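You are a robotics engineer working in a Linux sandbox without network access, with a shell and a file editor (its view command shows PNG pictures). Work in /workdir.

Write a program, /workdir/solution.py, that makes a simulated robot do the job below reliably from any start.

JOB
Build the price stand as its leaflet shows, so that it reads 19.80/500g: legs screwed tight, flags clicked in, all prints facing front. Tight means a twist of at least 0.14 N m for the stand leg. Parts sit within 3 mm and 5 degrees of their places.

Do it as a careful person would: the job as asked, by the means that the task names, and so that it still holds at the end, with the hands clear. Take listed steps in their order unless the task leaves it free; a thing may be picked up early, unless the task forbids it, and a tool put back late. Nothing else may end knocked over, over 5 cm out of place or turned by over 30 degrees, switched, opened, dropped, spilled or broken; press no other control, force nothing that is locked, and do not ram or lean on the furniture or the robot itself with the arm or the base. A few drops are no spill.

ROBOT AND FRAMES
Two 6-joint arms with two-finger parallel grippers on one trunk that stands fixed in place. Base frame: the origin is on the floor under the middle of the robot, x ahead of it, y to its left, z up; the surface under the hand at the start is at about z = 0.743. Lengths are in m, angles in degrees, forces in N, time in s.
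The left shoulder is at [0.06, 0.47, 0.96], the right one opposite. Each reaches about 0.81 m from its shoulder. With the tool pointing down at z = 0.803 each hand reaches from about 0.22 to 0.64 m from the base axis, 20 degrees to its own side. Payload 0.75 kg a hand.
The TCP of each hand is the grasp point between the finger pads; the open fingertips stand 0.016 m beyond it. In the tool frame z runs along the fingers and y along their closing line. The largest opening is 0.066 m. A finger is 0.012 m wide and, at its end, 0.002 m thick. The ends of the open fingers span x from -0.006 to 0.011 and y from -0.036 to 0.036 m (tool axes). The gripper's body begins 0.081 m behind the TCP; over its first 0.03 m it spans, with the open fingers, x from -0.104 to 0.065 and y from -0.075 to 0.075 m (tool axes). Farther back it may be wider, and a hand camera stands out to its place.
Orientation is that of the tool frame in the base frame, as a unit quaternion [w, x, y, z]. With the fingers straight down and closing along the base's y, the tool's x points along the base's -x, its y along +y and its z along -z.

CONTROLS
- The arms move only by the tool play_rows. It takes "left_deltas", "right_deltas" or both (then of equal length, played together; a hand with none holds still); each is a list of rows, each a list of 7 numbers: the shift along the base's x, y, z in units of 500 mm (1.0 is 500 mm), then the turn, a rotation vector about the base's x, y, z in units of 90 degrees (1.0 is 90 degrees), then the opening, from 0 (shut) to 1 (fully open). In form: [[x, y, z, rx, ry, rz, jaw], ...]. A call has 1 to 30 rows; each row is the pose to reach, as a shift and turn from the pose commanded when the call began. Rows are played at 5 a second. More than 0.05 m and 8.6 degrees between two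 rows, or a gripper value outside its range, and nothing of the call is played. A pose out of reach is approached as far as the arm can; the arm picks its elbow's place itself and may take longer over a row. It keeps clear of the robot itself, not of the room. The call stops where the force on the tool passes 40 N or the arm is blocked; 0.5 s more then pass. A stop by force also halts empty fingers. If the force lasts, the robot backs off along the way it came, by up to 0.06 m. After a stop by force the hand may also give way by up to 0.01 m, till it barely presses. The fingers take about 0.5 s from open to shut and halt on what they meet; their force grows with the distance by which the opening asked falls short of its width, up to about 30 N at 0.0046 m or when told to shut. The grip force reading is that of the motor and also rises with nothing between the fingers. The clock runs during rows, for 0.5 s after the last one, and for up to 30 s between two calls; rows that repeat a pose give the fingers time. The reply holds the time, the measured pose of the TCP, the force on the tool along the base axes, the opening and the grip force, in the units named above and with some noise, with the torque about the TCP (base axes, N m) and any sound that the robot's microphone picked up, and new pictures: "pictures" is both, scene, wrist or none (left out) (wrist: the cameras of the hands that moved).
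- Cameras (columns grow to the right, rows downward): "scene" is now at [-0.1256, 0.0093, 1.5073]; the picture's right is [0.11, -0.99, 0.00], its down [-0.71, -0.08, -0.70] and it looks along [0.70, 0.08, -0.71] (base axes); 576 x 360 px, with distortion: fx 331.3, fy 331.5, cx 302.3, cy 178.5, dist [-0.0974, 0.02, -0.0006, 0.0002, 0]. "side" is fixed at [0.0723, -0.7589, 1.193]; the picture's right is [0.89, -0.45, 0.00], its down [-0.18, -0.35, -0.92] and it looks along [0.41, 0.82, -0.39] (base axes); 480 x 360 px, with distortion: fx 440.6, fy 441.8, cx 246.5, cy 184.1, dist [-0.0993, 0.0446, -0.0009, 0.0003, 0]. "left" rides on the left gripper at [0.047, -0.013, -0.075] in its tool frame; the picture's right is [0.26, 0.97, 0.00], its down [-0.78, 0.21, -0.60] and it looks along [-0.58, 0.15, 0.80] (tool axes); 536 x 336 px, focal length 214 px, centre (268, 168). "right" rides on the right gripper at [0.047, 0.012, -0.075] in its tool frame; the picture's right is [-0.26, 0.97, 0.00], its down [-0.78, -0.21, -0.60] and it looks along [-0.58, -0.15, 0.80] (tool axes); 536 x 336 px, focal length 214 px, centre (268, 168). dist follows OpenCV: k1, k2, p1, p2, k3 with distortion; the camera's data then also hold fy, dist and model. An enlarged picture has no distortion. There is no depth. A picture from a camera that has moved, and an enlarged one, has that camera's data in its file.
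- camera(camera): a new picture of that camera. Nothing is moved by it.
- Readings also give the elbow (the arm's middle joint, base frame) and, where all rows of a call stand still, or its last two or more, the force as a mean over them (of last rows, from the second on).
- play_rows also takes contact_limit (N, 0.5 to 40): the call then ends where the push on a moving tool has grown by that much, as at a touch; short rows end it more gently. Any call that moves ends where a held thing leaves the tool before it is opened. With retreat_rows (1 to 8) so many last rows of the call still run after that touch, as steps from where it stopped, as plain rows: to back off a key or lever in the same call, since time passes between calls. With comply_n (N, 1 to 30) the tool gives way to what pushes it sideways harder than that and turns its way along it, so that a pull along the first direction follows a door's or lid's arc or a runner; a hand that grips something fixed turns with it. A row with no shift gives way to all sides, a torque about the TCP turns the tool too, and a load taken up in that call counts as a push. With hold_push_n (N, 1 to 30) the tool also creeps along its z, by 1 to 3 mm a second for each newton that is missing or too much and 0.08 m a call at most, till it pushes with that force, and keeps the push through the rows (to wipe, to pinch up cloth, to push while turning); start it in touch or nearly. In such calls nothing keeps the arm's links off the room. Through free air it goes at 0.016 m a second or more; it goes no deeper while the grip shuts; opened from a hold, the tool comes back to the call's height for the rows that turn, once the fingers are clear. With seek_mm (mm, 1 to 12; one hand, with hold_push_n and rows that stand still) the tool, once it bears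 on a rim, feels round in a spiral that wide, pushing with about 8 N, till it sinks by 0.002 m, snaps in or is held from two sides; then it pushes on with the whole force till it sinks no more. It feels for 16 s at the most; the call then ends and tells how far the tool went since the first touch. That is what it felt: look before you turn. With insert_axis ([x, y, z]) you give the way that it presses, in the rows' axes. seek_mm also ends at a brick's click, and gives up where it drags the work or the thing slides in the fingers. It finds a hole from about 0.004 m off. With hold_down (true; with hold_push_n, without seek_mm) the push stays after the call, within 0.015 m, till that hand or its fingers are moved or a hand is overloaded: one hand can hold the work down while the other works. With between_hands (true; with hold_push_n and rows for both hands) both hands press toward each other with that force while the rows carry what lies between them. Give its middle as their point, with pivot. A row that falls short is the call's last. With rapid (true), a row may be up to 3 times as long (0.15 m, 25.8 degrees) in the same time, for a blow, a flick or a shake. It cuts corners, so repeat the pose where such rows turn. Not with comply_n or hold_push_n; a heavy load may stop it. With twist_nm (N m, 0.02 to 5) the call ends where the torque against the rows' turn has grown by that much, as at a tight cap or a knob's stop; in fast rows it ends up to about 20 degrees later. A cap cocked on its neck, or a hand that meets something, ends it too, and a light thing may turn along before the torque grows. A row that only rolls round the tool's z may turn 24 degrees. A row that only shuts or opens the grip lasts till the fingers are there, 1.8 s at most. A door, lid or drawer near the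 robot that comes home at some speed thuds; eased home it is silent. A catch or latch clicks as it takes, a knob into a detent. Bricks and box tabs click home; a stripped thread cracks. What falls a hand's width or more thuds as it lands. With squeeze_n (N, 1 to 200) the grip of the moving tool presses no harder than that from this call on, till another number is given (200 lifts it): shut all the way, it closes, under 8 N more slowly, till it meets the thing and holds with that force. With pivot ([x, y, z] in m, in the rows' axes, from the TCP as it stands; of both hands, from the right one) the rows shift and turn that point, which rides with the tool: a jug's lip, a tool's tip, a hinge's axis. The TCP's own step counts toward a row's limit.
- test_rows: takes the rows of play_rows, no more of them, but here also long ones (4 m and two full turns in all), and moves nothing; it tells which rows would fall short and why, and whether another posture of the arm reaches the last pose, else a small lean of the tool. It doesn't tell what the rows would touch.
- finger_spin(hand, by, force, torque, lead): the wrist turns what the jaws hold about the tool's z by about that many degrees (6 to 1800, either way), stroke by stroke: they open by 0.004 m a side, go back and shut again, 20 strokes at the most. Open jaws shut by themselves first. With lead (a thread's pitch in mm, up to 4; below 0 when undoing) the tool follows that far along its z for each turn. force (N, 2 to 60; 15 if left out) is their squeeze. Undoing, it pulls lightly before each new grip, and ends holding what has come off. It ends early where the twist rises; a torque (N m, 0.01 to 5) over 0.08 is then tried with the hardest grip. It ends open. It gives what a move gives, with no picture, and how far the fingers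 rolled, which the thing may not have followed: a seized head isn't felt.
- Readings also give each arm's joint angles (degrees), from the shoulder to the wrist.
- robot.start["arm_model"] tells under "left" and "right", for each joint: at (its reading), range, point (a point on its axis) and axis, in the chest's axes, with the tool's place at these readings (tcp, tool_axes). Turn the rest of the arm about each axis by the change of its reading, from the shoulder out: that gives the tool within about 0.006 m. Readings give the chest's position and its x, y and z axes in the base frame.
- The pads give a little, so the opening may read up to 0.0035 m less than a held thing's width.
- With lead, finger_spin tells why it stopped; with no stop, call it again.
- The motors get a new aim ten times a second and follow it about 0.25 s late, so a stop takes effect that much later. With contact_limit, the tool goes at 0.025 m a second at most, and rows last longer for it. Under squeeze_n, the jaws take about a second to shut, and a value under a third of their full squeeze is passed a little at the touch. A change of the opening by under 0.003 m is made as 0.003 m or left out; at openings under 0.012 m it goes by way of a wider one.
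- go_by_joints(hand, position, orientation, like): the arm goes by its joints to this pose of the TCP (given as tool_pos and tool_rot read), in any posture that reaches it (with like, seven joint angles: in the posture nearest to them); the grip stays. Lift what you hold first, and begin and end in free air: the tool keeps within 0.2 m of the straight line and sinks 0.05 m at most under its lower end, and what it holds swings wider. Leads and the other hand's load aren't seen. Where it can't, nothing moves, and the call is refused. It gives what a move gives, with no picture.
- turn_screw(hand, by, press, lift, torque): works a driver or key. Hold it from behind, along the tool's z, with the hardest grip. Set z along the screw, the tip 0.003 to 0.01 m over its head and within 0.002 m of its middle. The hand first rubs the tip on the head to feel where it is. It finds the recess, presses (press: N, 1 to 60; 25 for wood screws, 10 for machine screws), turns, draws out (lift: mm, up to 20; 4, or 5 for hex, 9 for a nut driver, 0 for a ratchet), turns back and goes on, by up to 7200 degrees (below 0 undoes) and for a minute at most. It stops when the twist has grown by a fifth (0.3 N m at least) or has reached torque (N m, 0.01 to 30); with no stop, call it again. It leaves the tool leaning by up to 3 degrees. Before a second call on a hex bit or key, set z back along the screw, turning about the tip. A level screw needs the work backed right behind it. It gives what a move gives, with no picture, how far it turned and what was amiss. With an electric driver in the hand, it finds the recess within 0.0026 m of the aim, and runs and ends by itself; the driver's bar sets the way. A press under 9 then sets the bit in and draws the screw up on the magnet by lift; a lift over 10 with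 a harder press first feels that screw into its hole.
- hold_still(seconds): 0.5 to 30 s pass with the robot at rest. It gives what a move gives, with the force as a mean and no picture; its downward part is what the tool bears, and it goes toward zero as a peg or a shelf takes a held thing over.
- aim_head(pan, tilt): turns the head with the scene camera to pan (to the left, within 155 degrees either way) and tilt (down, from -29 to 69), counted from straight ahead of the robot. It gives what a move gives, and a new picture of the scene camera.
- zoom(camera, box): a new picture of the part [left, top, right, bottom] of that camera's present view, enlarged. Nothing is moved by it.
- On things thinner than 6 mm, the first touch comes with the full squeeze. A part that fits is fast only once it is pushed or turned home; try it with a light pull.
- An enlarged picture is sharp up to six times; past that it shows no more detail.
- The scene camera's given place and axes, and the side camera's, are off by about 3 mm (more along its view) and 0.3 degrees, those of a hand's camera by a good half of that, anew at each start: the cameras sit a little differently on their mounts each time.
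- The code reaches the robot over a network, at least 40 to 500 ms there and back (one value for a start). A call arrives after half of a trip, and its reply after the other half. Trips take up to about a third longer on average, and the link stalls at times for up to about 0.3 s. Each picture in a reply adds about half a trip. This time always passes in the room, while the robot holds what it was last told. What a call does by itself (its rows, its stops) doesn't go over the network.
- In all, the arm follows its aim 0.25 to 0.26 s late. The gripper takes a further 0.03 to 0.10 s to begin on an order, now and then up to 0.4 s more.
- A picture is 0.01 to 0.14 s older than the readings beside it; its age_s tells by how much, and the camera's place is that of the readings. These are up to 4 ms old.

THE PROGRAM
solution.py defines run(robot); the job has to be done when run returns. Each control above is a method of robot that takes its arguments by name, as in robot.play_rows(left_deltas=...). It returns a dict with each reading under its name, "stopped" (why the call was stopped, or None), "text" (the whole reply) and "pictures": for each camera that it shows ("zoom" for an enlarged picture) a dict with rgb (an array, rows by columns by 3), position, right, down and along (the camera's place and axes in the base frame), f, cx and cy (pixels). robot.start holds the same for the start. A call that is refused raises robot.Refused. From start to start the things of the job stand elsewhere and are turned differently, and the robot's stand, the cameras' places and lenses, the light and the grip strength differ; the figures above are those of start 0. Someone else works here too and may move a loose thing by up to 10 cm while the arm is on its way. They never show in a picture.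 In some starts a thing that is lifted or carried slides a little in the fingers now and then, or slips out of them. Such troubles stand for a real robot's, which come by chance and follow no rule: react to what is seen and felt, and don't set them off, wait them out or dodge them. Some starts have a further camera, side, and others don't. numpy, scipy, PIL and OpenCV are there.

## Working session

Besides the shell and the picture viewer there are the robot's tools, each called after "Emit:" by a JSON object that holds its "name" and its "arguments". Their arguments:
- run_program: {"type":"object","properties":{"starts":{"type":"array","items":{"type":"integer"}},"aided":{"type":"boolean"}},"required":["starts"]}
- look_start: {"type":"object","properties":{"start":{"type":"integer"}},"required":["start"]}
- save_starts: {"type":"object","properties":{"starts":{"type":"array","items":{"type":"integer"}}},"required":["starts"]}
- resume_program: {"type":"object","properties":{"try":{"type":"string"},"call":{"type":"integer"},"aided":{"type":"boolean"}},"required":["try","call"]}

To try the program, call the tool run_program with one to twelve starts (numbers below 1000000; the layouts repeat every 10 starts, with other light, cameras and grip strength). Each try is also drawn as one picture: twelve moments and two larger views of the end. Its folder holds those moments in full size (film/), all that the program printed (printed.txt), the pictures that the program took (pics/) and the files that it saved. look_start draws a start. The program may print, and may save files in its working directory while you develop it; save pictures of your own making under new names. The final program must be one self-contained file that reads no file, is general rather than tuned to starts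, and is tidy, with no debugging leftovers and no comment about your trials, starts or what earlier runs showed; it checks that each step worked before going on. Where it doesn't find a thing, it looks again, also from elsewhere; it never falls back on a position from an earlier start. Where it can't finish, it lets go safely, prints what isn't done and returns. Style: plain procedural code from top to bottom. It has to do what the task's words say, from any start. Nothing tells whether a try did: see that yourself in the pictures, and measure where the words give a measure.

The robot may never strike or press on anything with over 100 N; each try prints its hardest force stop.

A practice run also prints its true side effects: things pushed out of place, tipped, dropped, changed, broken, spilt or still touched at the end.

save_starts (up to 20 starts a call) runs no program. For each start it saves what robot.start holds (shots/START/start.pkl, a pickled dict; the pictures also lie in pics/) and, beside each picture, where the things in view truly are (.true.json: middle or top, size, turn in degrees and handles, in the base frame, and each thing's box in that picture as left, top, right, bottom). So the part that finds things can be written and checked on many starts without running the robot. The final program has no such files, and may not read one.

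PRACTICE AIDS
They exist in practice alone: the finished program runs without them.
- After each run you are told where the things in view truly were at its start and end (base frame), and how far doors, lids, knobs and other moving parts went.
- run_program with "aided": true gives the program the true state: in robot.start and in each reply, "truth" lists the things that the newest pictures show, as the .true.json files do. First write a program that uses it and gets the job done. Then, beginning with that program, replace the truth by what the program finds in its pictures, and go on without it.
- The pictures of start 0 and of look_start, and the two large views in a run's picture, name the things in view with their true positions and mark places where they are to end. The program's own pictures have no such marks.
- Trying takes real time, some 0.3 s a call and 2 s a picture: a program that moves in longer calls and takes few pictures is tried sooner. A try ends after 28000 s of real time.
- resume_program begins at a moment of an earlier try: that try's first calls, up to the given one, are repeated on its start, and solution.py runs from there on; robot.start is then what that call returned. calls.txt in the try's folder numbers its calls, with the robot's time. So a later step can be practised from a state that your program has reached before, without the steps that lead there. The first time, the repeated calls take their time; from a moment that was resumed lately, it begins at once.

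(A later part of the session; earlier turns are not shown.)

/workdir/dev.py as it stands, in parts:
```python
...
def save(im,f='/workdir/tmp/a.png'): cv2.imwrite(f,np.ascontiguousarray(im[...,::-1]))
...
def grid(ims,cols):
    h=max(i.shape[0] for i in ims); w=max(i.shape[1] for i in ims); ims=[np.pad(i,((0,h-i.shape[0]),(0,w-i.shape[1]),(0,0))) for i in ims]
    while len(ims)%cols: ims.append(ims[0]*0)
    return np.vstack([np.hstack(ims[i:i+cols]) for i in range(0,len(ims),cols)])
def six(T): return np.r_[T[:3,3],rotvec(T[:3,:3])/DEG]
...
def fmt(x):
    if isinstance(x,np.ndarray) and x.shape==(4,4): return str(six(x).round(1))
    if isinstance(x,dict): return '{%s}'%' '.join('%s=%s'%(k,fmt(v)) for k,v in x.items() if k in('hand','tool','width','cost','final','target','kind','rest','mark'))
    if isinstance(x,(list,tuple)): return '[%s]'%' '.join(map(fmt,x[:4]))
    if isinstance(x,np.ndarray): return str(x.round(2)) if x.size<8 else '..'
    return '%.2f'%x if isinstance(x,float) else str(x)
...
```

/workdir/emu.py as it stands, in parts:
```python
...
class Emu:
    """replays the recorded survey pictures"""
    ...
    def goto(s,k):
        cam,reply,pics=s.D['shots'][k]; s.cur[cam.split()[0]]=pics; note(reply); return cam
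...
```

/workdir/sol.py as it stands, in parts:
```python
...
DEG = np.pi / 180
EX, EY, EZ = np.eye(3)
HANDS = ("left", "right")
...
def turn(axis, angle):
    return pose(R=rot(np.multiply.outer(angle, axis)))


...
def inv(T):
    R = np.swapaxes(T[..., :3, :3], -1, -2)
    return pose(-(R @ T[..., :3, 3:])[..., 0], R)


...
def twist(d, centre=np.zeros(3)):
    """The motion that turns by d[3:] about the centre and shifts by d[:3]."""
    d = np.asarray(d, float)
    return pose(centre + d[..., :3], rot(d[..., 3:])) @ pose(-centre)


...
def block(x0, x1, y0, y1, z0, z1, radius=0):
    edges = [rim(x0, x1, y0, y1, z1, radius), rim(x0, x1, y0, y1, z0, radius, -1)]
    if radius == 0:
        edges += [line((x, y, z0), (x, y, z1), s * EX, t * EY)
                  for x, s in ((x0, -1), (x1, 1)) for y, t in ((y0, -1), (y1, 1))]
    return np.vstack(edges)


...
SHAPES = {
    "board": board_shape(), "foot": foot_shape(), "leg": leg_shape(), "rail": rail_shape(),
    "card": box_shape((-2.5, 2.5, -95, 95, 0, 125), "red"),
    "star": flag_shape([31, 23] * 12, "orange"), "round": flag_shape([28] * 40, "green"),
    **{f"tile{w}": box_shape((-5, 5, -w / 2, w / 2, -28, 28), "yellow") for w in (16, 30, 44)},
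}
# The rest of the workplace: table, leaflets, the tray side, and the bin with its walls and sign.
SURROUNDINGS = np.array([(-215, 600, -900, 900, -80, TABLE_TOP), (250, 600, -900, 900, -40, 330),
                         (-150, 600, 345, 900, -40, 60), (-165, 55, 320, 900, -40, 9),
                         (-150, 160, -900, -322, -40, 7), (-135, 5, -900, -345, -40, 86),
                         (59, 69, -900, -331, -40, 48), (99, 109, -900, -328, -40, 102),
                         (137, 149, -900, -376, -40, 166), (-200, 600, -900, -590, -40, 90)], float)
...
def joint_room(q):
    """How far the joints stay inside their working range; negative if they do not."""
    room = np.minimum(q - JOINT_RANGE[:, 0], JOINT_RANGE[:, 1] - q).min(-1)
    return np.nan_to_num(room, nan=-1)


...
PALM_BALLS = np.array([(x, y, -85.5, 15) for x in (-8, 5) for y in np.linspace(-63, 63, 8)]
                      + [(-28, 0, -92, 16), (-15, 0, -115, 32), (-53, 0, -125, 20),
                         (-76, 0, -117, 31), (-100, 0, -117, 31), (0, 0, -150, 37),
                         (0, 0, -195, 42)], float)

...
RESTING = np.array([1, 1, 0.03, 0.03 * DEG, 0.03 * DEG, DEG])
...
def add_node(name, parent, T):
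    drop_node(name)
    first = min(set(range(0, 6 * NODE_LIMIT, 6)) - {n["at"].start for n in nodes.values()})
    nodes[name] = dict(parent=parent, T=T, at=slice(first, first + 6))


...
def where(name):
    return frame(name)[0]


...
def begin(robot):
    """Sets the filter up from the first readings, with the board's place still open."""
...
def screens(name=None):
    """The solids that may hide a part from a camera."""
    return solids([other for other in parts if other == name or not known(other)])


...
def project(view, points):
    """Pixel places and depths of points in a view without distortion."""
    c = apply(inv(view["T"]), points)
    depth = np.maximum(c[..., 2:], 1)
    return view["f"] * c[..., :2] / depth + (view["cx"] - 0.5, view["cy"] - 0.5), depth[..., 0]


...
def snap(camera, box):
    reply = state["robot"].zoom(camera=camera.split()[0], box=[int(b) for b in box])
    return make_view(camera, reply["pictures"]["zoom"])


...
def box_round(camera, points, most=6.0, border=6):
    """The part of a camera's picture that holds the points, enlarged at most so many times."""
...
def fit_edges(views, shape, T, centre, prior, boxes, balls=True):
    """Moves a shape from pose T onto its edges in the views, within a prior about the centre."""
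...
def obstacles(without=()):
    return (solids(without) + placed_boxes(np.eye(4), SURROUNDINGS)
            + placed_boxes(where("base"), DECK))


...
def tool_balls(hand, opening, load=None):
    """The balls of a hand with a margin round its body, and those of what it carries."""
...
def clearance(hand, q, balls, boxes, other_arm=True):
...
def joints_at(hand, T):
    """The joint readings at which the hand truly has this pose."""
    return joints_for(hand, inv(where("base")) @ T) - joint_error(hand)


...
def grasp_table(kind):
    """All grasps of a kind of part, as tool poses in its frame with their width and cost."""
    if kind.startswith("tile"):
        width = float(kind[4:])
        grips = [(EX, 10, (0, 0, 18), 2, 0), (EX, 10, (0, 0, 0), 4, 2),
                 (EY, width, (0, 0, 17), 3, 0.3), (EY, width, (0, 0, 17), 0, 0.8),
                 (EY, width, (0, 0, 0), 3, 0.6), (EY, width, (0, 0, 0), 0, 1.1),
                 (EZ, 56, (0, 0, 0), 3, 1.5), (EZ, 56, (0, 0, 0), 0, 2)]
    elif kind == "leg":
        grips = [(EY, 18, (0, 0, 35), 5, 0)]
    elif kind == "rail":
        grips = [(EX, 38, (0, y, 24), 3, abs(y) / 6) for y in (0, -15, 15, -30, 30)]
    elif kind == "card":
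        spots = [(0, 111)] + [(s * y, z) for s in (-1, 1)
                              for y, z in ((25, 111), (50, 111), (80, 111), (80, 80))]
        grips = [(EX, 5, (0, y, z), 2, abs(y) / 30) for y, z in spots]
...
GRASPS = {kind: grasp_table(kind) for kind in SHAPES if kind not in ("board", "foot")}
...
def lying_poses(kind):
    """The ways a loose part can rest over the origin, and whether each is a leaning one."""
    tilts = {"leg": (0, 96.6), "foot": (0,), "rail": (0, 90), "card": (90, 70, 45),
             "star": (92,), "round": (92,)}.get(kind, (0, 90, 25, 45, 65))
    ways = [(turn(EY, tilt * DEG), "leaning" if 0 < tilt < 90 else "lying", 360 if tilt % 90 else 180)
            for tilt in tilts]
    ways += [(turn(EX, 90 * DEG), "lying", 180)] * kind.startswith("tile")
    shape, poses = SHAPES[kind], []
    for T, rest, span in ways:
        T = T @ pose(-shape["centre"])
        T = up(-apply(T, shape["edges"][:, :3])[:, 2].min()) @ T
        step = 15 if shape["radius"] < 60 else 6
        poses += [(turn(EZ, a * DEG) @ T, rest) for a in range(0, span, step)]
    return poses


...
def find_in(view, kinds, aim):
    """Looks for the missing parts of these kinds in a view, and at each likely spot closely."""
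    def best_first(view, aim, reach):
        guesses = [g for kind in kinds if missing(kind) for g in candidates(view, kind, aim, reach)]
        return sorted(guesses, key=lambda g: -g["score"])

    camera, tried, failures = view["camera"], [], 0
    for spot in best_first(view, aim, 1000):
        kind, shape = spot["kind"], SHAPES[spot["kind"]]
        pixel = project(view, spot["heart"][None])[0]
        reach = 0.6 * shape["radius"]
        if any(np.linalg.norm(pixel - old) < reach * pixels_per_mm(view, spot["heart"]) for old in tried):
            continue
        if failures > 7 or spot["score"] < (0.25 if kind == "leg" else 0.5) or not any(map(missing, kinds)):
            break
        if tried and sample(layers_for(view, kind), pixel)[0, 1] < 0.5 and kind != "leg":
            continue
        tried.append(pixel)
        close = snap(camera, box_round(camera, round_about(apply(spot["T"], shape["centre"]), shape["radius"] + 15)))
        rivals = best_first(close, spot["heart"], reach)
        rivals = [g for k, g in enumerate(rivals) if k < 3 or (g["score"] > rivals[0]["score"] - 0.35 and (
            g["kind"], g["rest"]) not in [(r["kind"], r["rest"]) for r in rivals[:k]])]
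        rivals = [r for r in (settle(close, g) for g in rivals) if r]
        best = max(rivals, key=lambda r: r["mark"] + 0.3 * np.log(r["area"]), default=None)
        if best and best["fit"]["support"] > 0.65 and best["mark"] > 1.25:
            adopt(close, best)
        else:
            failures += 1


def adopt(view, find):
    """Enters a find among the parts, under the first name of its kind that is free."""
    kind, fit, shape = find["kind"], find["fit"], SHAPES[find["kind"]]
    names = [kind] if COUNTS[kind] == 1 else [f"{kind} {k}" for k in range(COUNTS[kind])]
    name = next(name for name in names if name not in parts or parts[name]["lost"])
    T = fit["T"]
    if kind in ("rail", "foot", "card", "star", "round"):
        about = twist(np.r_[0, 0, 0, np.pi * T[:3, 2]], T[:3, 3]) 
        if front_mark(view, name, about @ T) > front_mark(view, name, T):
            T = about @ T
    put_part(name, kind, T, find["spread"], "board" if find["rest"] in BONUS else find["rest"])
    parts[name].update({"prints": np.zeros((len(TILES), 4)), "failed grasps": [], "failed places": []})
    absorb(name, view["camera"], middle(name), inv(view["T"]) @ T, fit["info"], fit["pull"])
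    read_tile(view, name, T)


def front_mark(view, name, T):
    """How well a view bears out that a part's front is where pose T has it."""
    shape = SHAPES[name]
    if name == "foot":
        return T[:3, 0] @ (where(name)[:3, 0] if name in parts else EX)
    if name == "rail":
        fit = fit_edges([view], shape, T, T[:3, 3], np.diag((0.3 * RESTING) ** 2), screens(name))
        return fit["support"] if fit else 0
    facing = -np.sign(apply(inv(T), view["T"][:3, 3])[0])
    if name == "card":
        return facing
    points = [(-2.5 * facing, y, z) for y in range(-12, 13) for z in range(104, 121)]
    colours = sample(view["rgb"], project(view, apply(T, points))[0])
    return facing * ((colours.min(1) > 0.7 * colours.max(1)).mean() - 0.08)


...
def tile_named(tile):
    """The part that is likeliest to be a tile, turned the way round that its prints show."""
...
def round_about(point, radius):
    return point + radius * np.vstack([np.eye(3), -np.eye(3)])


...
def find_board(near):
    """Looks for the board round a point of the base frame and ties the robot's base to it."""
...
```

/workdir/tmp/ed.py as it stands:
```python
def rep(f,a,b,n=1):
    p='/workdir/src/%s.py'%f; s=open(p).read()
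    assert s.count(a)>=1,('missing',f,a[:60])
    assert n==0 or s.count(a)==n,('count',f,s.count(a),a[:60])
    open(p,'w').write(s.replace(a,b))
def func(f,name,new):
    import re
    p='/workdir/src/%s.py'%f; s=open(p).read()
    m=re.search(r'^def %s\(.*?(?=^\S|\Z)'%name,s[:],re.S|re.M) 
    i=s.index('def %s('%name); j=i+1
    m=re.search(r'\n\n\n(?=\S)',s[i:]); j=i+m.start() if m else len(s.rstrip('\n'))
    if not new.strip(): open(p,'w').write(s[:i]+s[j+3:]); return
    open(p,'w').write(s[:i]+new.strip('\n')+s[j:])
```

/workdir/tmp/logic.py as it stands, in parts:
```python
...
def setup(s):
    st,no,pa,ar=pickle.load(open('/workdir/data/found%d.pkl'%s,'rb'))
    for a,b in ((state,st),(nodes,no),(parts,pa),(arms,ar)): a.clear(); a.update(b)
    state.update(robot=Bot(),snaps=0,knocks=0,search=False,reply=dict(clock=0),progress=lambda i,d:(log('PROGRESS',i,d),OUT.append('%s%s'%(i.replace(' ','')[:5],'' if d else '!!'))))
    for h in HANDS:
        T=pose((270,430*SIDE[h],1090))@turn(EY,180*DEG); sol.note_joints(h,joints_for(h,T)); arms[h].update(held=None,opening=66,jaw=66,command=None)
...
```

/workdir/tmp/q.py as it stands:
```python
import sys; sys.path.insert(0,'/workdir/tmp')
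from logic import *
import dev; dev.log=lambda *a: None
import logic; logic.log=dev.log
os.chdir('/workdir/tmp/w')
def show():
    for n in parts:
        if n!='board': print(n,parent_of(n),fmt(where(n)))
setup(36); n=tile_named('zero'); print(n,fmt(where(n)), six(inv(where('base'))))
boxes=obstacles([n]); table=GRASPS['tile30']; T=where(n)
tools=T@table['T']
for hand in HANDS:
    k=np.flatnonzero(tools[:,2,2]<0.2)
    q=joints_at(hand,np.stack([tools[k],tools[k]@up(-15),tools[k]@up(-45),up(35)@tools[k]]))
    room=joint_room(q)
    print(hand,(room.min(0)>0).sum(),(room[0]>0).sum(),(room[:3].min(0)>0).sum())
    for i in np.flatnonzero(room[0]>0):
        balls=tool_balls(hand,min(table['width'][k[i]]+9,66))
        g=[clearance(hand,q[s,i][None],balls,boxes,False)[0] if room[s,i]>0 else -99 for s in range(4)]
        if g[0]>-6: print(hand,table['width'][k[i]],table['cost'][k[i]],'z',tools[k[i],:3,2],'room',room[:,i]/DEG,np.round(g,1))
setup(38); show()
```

View /workdir/tmp/a.png

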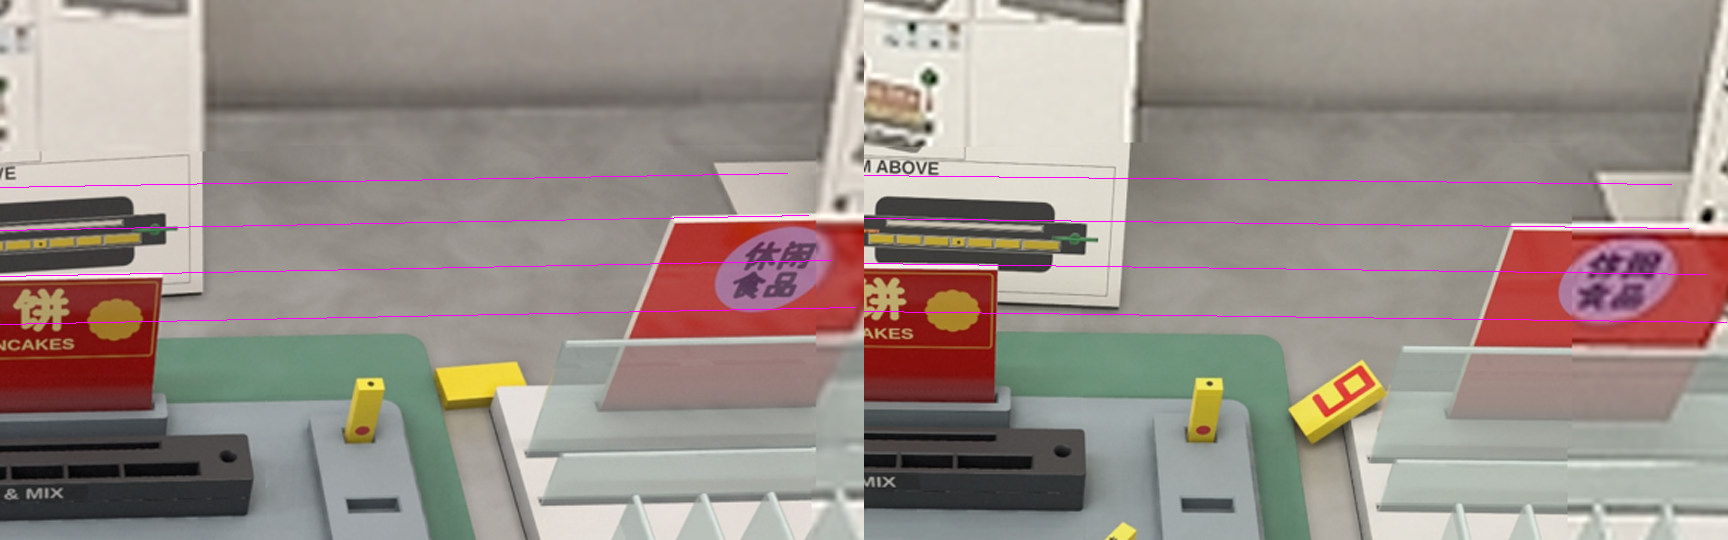

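```bash
cd /workdir/tmp && cat > e.py <<'EOF'
from ed import *
rep('p1','''SURROUNDINGS = np.array([(-215, 600, -900, 900, -80, TABLE_TOP), (250, 600, -900, 900, -40, 330),
''','''SURROUNDINGS = np.array([(-215, 600, -900, 900, -80, TABLE_TOP), (420, 600, -900, 900, -40, 900),
                         (250, 600, -215, 900, -40, 330), (250, 600, -900, -510, -40, 330),
''')
rep('p5','''    ways = [(turn(EY, tilt * DEG), "leaning" if 0 < tilt < 90 else "lying", 360 if tilt % 90 else 180)
            for tilt in tilts]''','''    ways = [(turn(EY, tilt * DEG), "leaning" if 0 < tilt < 90 else "lying",
             360 if tilt % 90 or kind == "rail" else 180) for tilt in tilts]''')
rep('p4','''                 (EZ, 56, (0, 0, 0), 3, 1.5)''','''                 (EY, width, (0, 0, -17), 3, 3), (EY, width, (0, 0, -17), 0, 3.5),
                 (EZ, 56, (0, 0, 0), 3, 1.5)''')
EOF
python3 e.py; cd ..; cat > tmp/q2.py <<'EOF'
from emu import *
ims=[]
for s in range(30,40):
    e=Emu(s); begin(e); state['lens']['scene']=e.start['pictures']['scene']; state['search']=False
    add_node('base','board',np.eye(4)); e.goto(0); find_board(np.array([450.,0,750]))
    v=snap('scene',box_round('scene',round_about(np.array([150,-100,100]),480)))
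    im=(255*(v['rgb']/255.)**0.8).astype(np.uint8)
    for b in SURROUNDINGS[2:]:
        b=np.clip(b,[-300,-300,-700,-700,-11,-11],[300,300,700,700,400,400])
        e=block(*b); 
        for p in project(v,e[::4,:3])[0].astype(int): cv2.circle(im,p.tolist(),0,(255,0,255),-1)
    ims.append(im)
save(grid(ims,3))
EOF
./py tmp/q2.py
```

```text
(no output)
```

View /workdir/tmp/a.png

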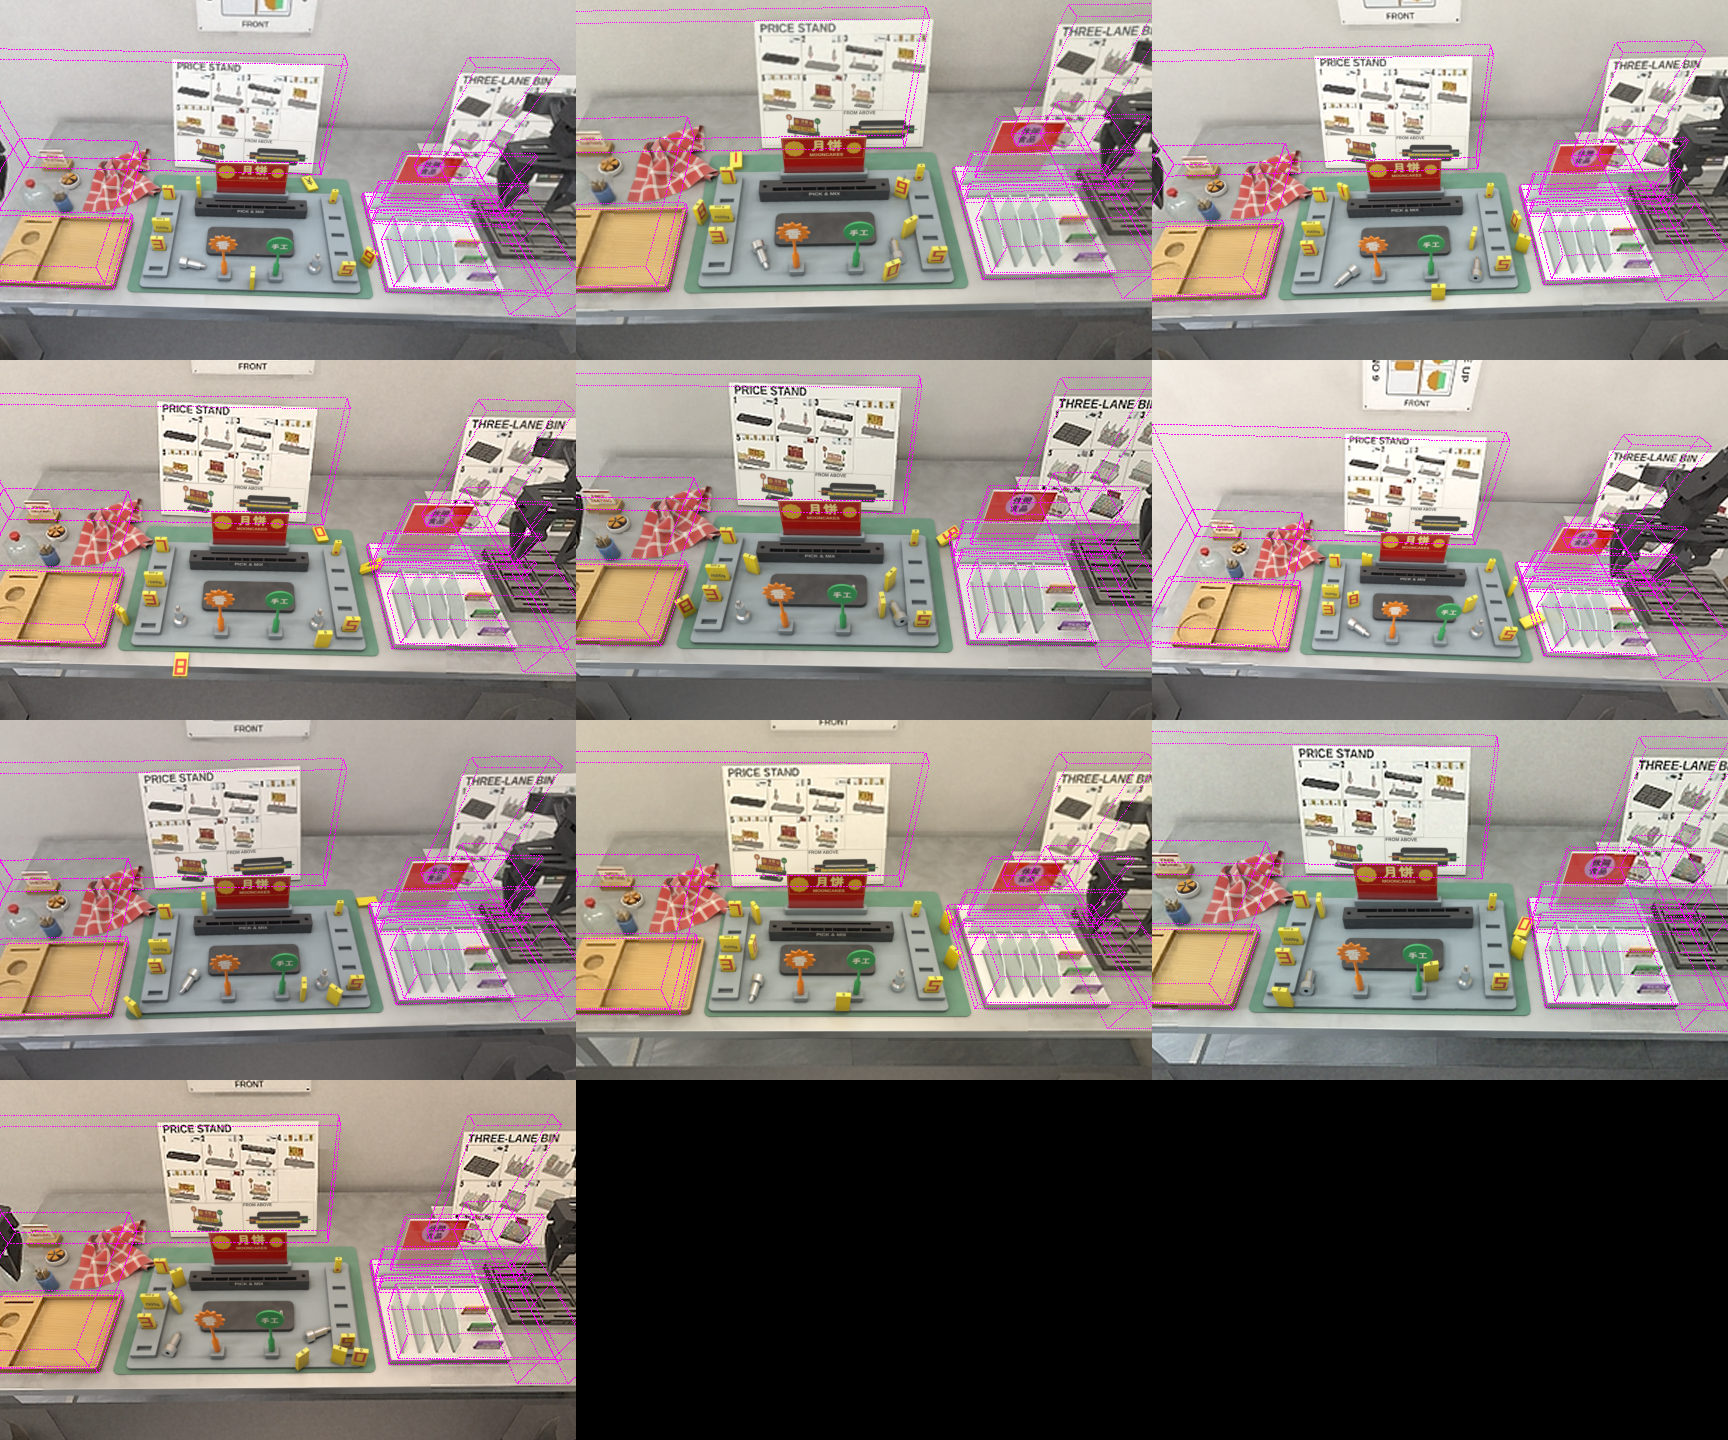

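```bash
cd /workdir/tmp && cat > e.py <<'EOF'
from ed import *
rep('p1','(250, 600, -215, 900, -40, 330)','(255, 600, -275, 900, -40, 330)')
EOF
python3 e.py; cd ..; ./py tmp/d7.py 38 | cut -c1-250; ./py tmp/logic.py 36 38
```

```text
mount True
mount True
True
scene {'board': 0.8}
missing ['tile30']
left camera {'board': 0.8, 'rail': 0.56, 'foot': 0.92, 'card': 1.0, 'star': 0.85, 'leg 0': 0.73, 'tile44': 1.0, 'tile30 0': 1.0, 'tile30 3': 0.84, 'tile30 4': 1.0, 'tile30 5': 1.0}
missing ['tile30']
right camera {'board': 0.86, 'rail': 0.79, 'foot': 0.91, 'card': 1.0, 'round': 0.79, 'leg 1': 0.93, 'tile30 2': 0.98, 'tile30 6': 0.85, 'tile16': 0.93}
missing []
left camera {'board': 0.88, 'rail': 0.67, 'foot': 0.79, 'card': 1.0, 'leg 1': 0.8, 'tile30 1': 0.96, 'tile30 2': 0.8, 'tile30 6': 0.92, 'tile30 7': 0.65, 'tile16': 0.9}
missing []
38 [('yuan', 0, 1), ('one', 0, 0), ('nine', 0, 0), ('point', 0, 0), ('eight', 0, 0), ('zero', 1, 12), ('weight', 0, 0), ('three', 0, 1), ('five', 0, 0), ('seven', 0, 1)] 37s
[ 5.15 -5.43 -1.17] [array([ 0.67,  0.01,  0.37, -0.21, -3.02,  2.05]), array([-1.38,  0.39, -0.  ,  1.04,  1.01, -4.99])]
36 l leftl r right r rail r r yuan l l one l nine r point l eight zero!! 14s
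38 l l leftl r right r rail!! 5s
```

```bash
cd /workdir && cat > tmp/q2.py <<'EOF'
from emu import *
import os; os.chdir('/workdir/tmp/w')
_s=sol.settle
def settle(view,g):
    r=_s(view,g); print('  ',g['rest'],fmt(g['T']),'%.2f'%g['score'],'->',r and (fmt(r['fit']['T']),'sup %.2f mark %.2f area %.0f'%(r['fit']['support'],r['mark'],r['area']))); return r
sol.settle=settle
for s in (38,30):
    e=Emu(s); begin(e); state['lens']['scene']=e.start['pictures']['scene']; state['search']=False
    add_node('base','board',np.eye(4)); e.goto(0); find_board(np.array([450.,0,750]))
    v=snap('scene',box_round('scene',WORK_AREA))
    for kinds in SEARCH_ORDER[:4]: print(kinds); find_in(v,kinds,np.zeros(3))
    print(fmt(where('rail')))
EOF
./py tmp/q2.py | grep -A8 "rail"; ./py tmp/q.py | head -20 | cut -c1-200
```

```text
['rail']
   lying [ 82.  -27.7   0.    0.    0.    0. ] 1.72 -> ('[ 77.8 -29.2  -0.3   0.1  -0.1   1.3]', 'sup 0.81 mark 1.65 area 21503')
   lying [ 65.  -27.7  19.    0.   90.    0. ] 1.63 -> ('[ 58.9 -29.3  18.9  -1.   91.2   0.1]', 'sup 0.89 mark 1.67 area 21595')
   lying [ 82.  -91.1   0.    0.    0.  180. ] 1.37 -> ('[  78.   -70.7    0.1    1.    -0.6 -179. ]', 'sup 0.59 mark 1.22 area 21523')
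[ 58.9 -29.2  18.9  -1.   91.5  -0. ]
['card']
   leaning [169.4  18.6   1.8 -68.9   0.  166.3] 1.32 -> ('[174.3   2.1   7.9 -80.4  20.6 155.1]', 'sup 0.82 mark 0.99 area 11378')
   board [140.   0.   1.   0.   0.   0.] 1.29 -> ('[141.    0.1   1.3   0.2  -0.3   0.3]', 'sup 0.99 mark 1.55 area 41271')
   leaning [169.4 -19.3   1.8 -68.9   0.  166.3] 1.24 -> ('[ 177.7   -5.1   10.6   83.7   16.9 -154.8]', 'sup 0.68 mark 0.87 area 13116')
--
['rail']
   lying [ 82.   -2.3   0.    0.    0.  180. ] 1.81 -> ('[  80.    -0.1   -0.4    0.8    0.1 -179.9]', 'sup 0.69 mark 1.44 area 20783')
   lying [  99.    -2.3   19.  -127.3    0.   127.3] 1.71 -> ('[  95.6   -0.3   18.2 -126.8   -0.2  127.7]', 'sup 0.67 mark 1.41 area 20772')
   lying [ 82.  -65.7   0.    0.    0.  180. ] 1.26 -> ('[  79.4  -45.3   -0.5   -0.3    0.1 -179.8]', 'sup 0.53 mark 1.07 area 20840')
[80.1 -0.1 -0.3  0.1 -0.7  0.1]
tile30 7 [ 176.1 -319.5   -6.    72.3  -67.1   73.5] [454.9   -5.23 749.08   0.01  -0.01   0.33]
left 0 0 0
right 57 57 57
card board [141.5   0.1   1.3   0.1  -0.5   0.1]
star board [-124.7   60.    16.4    0.1   -0.    -0.3]
round board [-124.5  -60.2   16.5    0.    -0.1   -0.2]
rail board [ 58.5 -29.4  18.7  -1.   89.7   0.6]
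foot board [-24.5  -0.    0.2  -0.1   0.2  -0. ]
tile16 board [ 116.5 -225.2   29.     0.    -0.3   -0.5]
tile30 0 board [-156.6  209.1   28.    -0.5    0.2  174.9]
tile30 1 board [-115.6 -225.4   29.3   -0.2   -0.9   -0.1]
tile30 2 board [ -87.6  -84.2   28.     0.8    0.  -168.4]
tile30 3 board [102.8 178.4  27.5  -0.1  -0.1  95.4]
tile30 4 board [116.6 225.3  29.5   0.6  -1.1   1. ]
tile30 5 board [-57.3 225.3  29.1   0.6  -1.1   0.9]
tile44 board [  0.7 225.4  28.8   0.3  -0.6   0.4]
tile30 6 board [ -13.3 -275.3   19.9   -1.3   -0.   138.3]
leg 0 board [-132.6  170.9   15.3   -1.3   96.4    1. ]
leg 1 board [ -99.7 -155.3    0.     0.     0.   107.1]
tile30 7 board [  62.4 -298.1    6.4   14.3   68.7  -24.3]
```

```bash
cd /workdir/tmp && cat > e.py <<'EOF'
from ed import *
rep('p5','''    ways = [(turn(EY, tilt * DEG), "leaning" if 0 < tilt < 90 else "lying",
             360 if tilt % 90 or kind == "rail" else 180) for tilt in tilts]''','''    ways = [(turn(EY, tilt * DEG), "leaning" if 0 < tilt < 90 else "lying",
             360 if tilt % 90 else 180) for tilt in tilts]''')
rep('p5','''        rivals = [r for r in (settle(close, g) for g in rivals) if r]
''','''        rivals += [dict(g, T=twist(np.r_[0, 0, 0, np.pi * EZ], g["heart"]) @ g["T"])
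                   for g in rivals if g["kind"] == "rail"]
        rivals = [r for r in (settle(close, g) for g in rivals) if r]
''')
rep('p5','''    if kind in ("rail", "foot", "card", "star", "round"):
        about = twist(np.r_[0, 0, 0, np.pi * T[:3, 2]], T[:3, 3]) 
''','''    if kind in ("foot", "card", "star", "round"):
        about = twist(np.r_[0, 0, 0, np.pi * T[:3, 2]], T[:3, 3])
''')
rep('p5','''    shape = SHAPES[name]
    if name == "foot":''','''    if name == "foot":''')
rep('p5','''    if name == "rail":
        fit = fit_edges([view], shape, T, T[:3, 3], np.diag((0.3 * RESTING) ** 2), screens(name))
        return fit["support"] if fit else 0
''','')
rep('p5','''    kind, fit, shape = find["kind"], find["fit"], SHAPES[find["kind"]]''','''    kind, fit = find["kind"], find["fit"]''')
EOF
python3 e.py; cd ..; ./py tmp/q2.py | grep -A7 "rail" | cut -c1-150; cat > tmp/q.py <<'EOF'
import sys; sys.path.insert(0,'/workdir/tmp')
from logic import *
import dev; dev.log=lambda *a: None
import logic; logic.log=dev.log
os.chdir('/workdir/tmp/w')
setup(36); n=tile_named('zero'); print(n,fmt(where(n)), six(inv(where('base'))))
boxes=obstacles([n]); table=GRASPS['tile30']; T=where(n)
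tools=T@table['T']
for hand in HANDS:
    k=np.flatnonzero(tools[:,2,2]<0.2)
    q=joints_at(hand,tools[k]); room=joint_room(q)
    for i in np.flatnonzero(room>0):
        balls=tool_balls(hand,min(table['width'][k[i]]+9,66))
        g=np.array([clearance(hand,q[i][None],balls,[b],False)[0] for b in boxes])
        if g.min()>-16 and table['width'][k[i]]>10: print(hand,table['width'][k[i]],table['cost'][k[i]],tools[k[i],:3,3],'z',tools[k[i],:3,2],'x',tools[k[i],:3,0].round(1),[(int(j-len(boxes)+1+len(SURROUNDINGS)),round(float(g[j]),1)) for j in np.flatnonzero(g<0.5)])
print(SURROUNDINGS)
EOF
./py tmp/q.py | cut -c1-200
```

```text
['rail']
   lying [ 82.  -27.7   0.    0.    0.    0. ] 1.72 -> ('[ 77.8 -29.2  -0.3   0.1  -0.1   1.3]', 'sup 0.81 mark 1.65 area 21503')
   lying [ 65.  -27.7  19.    0.   90.    0. ] 1.63 -> ('[ 58.9 -29.3  18.9  -1.   91.2   0.1]', 'sup 0.89 mark 1.67 area 21595')
   lying [ 82.  -91.1   0.    0.    0.    0. ] 1.33 -> ('[ 78.8 -71.1  -0.6   0.4   0.1   1.7]', 'sup 0.72 mark 1.36 area 21462')
   lying [ 82.  -27.7   0.    0.    0.  180. ] 1.72 -> ('[  77.   -29.    -0.3    0.2   -0.6 -179.1]', 'sup 1.00 mark 1.80 area 21515')
   lying [  99.   -27.7   19.  -127.3    0.   127.3] 1.63 -> ('[  92.2  -29.4   19.   126.5    1.5 -126.7]', 'sup 0.74 mark 1.50 area 21622')
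   lying [ 82.  -91.1   0.    0.    0.  180. ] 1.33 -> ('[  77.9  -59.1   -0.2    0.8   -0.4 -178.9]', 'sup 0.65 mark 1.32 area 21513')
[  76.7  -29.    -0.1    0.    -0.3 -178.9]
--
['rail']
   lying [82.  -2.3  0.   0.   0.   0. ] 1.76 -> ('[80.4  0.2 -0.4 -0.  -0.1  0. ]', 'sup 0.93 mark 1.73 area 20772')
   lying [65.  -2.3 19.   0.  90.   0. ] 1.69 -> ('[61.6 -0.2 18.6  0.  89.9  0.5]', 'sup 0.75 mark 1.50 area 20761')
   lying [82.  61.1  0.   0.   0.   0. ] 1.24 -> ('[80.2 33.6 -0.4 -0.7  0.1 -0.7]', 'sup 0.72 mark 1.36 area 20726')
   lying [ 82.   -2.3   0.    0.    0.  180. ] 1.76 -> ('[ 80.4   0.   -0.6  -1.1   0.3 179.9]', 'sup 0.68 mark 1.44 area 20770')
   lying [  99.    -2.3   19.  -127.3    0.   127.3] 1.69 -> ('[  95.3   -0.2   18.4 -126.8   -1.   127.7]', 'sup 0.66 mark 1.40 area 20784')
   lying [ 82.   61.1   0.    0.    0.  180. ] 1.24 -> ('[ 80.6  34.    1.    2.7   1.6 179.5]', 'sup 0.56 mark 1.09 area 20734')
[80.3  0.1 -0.4 -0.1  0.  -0. ]
tile30 7 [ 176.1 -319.5   -6.    72.3  -67.1   73.5] [454.9   -5.23 749.08   0.01  -0.01   0.33]
right 30.0 0.3 [ 177.57 -338.68    7.09] z [-0.02  0.34 -0.94] x [ 0.1 -0.9 -0.3] [(0, 0.3), (6, -4.0), (9, -11.3), (10, -15.7)]
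right 30.0 0.3 [ 177.37 -336.39    7.29] z [-0.    0.17 -0.99] x [ 0.1 -1.  -0.2] [(6, -4.0), (9, -12.8), (10, -7.7)]
right 30.0 0.3 [ 177.76 -340.81    6.53] z [-0.    0.17 -0.99] x [-0.1  1.   0.2] [(6, -4.0), (9, -12.1), (10, -9.1)]
right 30.0 0.3 [ 177.18 -334.11    7.08] z [ 0.01 -0.   -1.  ] x [ 0.1 -1.   0. ] [(6, -4.0), (9, -14.3), (10, -2.3)]
right 30.0 0.3 [ 177.56 -338.59    7.11] z [ 0.01 -0.   -1.  ] x [-0.1  1.  -0. ] [(6, -4.0), (9, -13.6), (10, -0.3)]
right 30.0 0.8 [ 177.62 -339.68    9.92] z [-0.02  0.34 -0.94] x [ 0.1 -0.9 -0.3] [(6, -4.0), (9, -11.2), (10, -15.8)]
right 30.0 0.8 [ 177.38 -336.9    10.25] z [-0.    0.17 -0.99] x [ 0.1 -1.  -0.2] [(6, -4.0), (9, -12.8), (10, -8.0)]
right 30.0 0.8 [ 177.77 -341.32    9.49] z [-0.    0.17 -0.99] x [-0.1  1.   0.2] [(6, -4.0), (9, -12.1), (10, -9.2)]
right 30.0 0.8 [ 177.14 -334.1    10.08] z [ 0.01 -0.   -1.  ] x [ 0.1 -1.   0. ] [(6, -3.7), (9, -14.3), (10, -2.3)]
right 30.0 0.8 [ 177.53 -338.58   10.11] z [ 0.01 -0.   -1.  ] x [-0.1  1.  -0. ] [(6, -3.7), (9, -13.7), (10, -0.3)]
right 30.0 0.6 [ 176.11 -321.74    6.99] z [-0.02  0.34 -0.94] x [ 0.1 -0.9 -0.3] [(0, 0.2), (6, -4.0), (9, -12.8), (10, -9.9)]
right 30.0 0.6 [ 176.49 -325.96    5.48] z [-0.02  0.34 -0.94] x [-0.1  0.9  0.3] [(0, 0.2), (6, -4.7), (9, -12.1), (10, -9.8)]
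right 30.0 0.6 [ 175.91 -319.46    7.19] z [-0.    0.17 -0.99] x [ 0.1 -1.  -0.2] [(6, -4.0), (9, -14.3), (10, -2.3)]
right 30.0 0.6 [ 176.3  -323.87    6.43] z [-0.    0.17 -0.99] x [-0.1  1.   0.2] [(6, -4.0), (9, -13.6), (10, -1.3)]
right 30.0 0.6 [ 175.72 -317.17    6.98] z [ 0.01 -0.   -1.  ] x [ 0.1 -1.   0. ] [(6, -4.0), (9, -14.5), (10, -2.6)]
right 30.0 0.6 [ 176.11 -321.66    7.01] z [ 0.01 -0.   -1.  ] x [-0.1  1.  -0. ] [(6, -4.0), (9, -14.0), (10, -1.8)]
right 30.0 1.1 [ 176.41 -325.43    9.01] z [-0.03  0.49 -0.87] x [ 0.1 -0.9 -0.5] [(6, -4.0), (9, -11.2), (10, -15.8)]
right 30.0 1.1 [ 176.17 -322.75    9.82] z [-0.02  0.34 -0.94] x [ 0.1 -0.9 -0.3] [(6, -4.0), (9, -12.7), (10, -10.0)]
right 30.0 1.1 [ 176.55 -326.97    8.31] z [-0.02  0.34 -0.94] x [-0.1  0.9  0.3] [(6, -4.0), (9, -12.1), (10, -9.7)]
right 30.0 1.1 [ 175.92 -319.96   10.15] z [-0.    0.17 -0.99] x [ 0.1 -1.  -0.2] [(6, -4.0), (9, -14.2), (10, -2.3)]
right 30.0 1.1 [ 176.31 -324.38    9.39] z [-0.    0.17 -0.99] x [-0.1  1.   0.2] [(6, -4.0), (9, -13.6), (10, -1.7)]
right 30.0 1.1 [ 175.69 -317.16    9.98] z [ 0.01 -0.   -1.  ] x [ 0.1 -1.   0. ] [(6, -3.8), (9, -14.5), (10, -2.7)]
right 30.0 1.1 [ 176.07 -321.64   10.01] z [ 0.01 -0.   -1.  ] x [-0.1  1.  -0. ] [(6, -3.8), (9, -14.0), (10, -1.8)]
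right 30.0 3.0 [ 174.66 -304.8     6.89] z [-0.02  0.34 -0.94] x [ 0.1 -0.9 -0.3] [(0, 0.1), (9, -14.2), (10, -6.4)]
right 30.0 3.0 [ 175.04 -309.02    5.38] z [-0.02  0.34 -0.94] x [-0.1  0.9  0.3] [(0, 0.1), (6, -0.1), (9, -13.6), (10, -7.5)]
right 30.0 3.0 [ 174.46 -302.52    7.09] z [-0.    0.17 -0.99] x [ 0.1 -1.  -0.2] [(9, -14.5), (10, -2.1)]
right 30.0 3.0 [ 174.85 -306.94    6.33] z [-0.    0.17 -0.99] x [-0.1  1.   0.2] [(9, -13.9), (10, -1.2)]
right 30.0 3.5 [ 174.95 -308.5     8.91] z [-0.03  0.49 -0.87] x [ 0.1 -0.9 -0.5] [(6, -1.0), (9, -12.7), (10, -15.2)]
right 30.0 3.5 [ 174.71 -305.81    9.72] z [-0.02  0.34 -0.94] x [ 0.1 -0.9 -0.3] [(9, -14.2), (10, -5.3)]
right 30.0 3.5 [ 175.09 -310.03    8.2 ] z [-0.02  0.34 -0.94] x [-0.1  0.9  0.3] [(6, -0.0), (9, -13.5), (10, -7.2)]
right 30.0 3.5 [ 174.47 -303.02   10.04] z [-0.    0.17 -0.99] x [ 0.1 -1.  -0.2] [(9, -14.6), (10, -2.3)]
right 30.0 3.5 [ 174.86 -307.44    9.29] z [-0.    0.17 -0.99] x [-0.1  1.   0.2] [(9, -13.9), (10, -1.2)]
right 56.0 1.5 [ 173.67 -319.61    6.97] z [ 0.01 -0.   -1.  ] x [1.  0.1 0. ] [(-49, -1.5), (9, -12.6)]
right 56.0 1.5 [ 171.46 -319.8     6.36] z [ 0.18  0.01 -0.98] x [1.  0.1 0.2] [(-49, -1.5), (9, -9.9), (10, -13.7)]
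right 56.0 1.5 [ 175.87 -319.42    7.19] z [ 0.18  0.01 -0.98] x [-1.  -0.1 -0.2] [(-49, -1.5), (9, -6.7), (10, -6.4)]
right 56.0 2.0 [ 173.64 -319.59    9.97] z [ 0.01 -0.   -1.  ] x [1.  0.1 0. ] [(9, -9.6)]
right 56.0 2.0 [ 170.91 -319.83    9.3 ] z [ 0.18  0.01 -0.98] x [1.  0.1 0.2] [(9, -8.5), (10, -14.3)]
right 56.0 2.0 [ 175.32 -319.45   10.14] z [ 0.18  0.01 -0.98] x [-1.  -0.1 -0.2] [(9, -6.7), (10, -7.0)]
[[-215.  600. -900.  900.  -80.  -11.]
 [ 420.  600. -900.  900.  -40.  900.]
 [ 255.  600. -275.  900.  -40.  330.]
 [ 250.  600. -900. -510.  -40.  330.]
 [-150.  600.  345.  900.  -40.   60.]
 [-165.   55.  320.  900.  -40.    9.]
 [-150.  160. -900. -322.  -40.    7.]
 [-135.    5. -900. -345.  -40.   86.]
 [  59.   69. -900. -331.  -40.   48.]
 [  99.  109. -900. -328.  -40.  102.]
 [ 137.  149. -900. -376.  -40.  166.]
 [-200.  600. -900. -590.  -40.   90.]]
```

```bash
cd /workdir/tmp && cat > e.py <<'EOF'
from ed import *
rep('p1','''                      + [(-28, 0, -92, 16), (-15, 0, -115, 32), (-53, 0, -125, 20),
                         (-76, 0, -117, 31), (-100, 0, -117, 31), (0, 0, -150, 37),
                         (0, 0, -195, 42)], float)''','''                      + [(x, y, z, 15) for x, z in ((-97, -111), (-78, -119)) for y in (-11, 11)]
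                      + [(-28, 0, -92, 16), (-15, 0, -115, 32), (-53, 0, -125, 20),
                         (0, 0, -150, 37), (0, 0, -195, 42)], float)''')
rep('p1','(99, 109, -900, -328, -40, 102)','(100, 108, -900, -329, -40, 100)')
EOF
python3 e.py; cd ..; ./py tmp/d7.py 38 | tail -2| cut -c1-250; ./py tmp/logic.py 36 38
```

```text
38 [('yuan', 0, 0), ('one', 0, 0), ('nine', 0, 0), ('point', 0, 0), ('eight', 0, 0), ('zero', 1, 16), ('weight', 0, 0), ('three', 0, 1), ('five', 0, 0), ('seven', 0, 1)] 34s
[ 5.25 -4.85 -1.16] [array([ 0.62,  0.02,  0.37, -0.22, -3.02,  2.07]), array([-1.24,  0.36,  0.01,  0.94,  0.9 , -5.  ])]
36 l leftl r right r rail r r yuan l one l nine r point l eight r T? r T? T? T? T? T? T? T? r r zero l weigh r card l star r round l r click 74s
38 l l leftl r right r r r r r r r r r r r r r r r r r r r r r r r r r rail!! 70s
```

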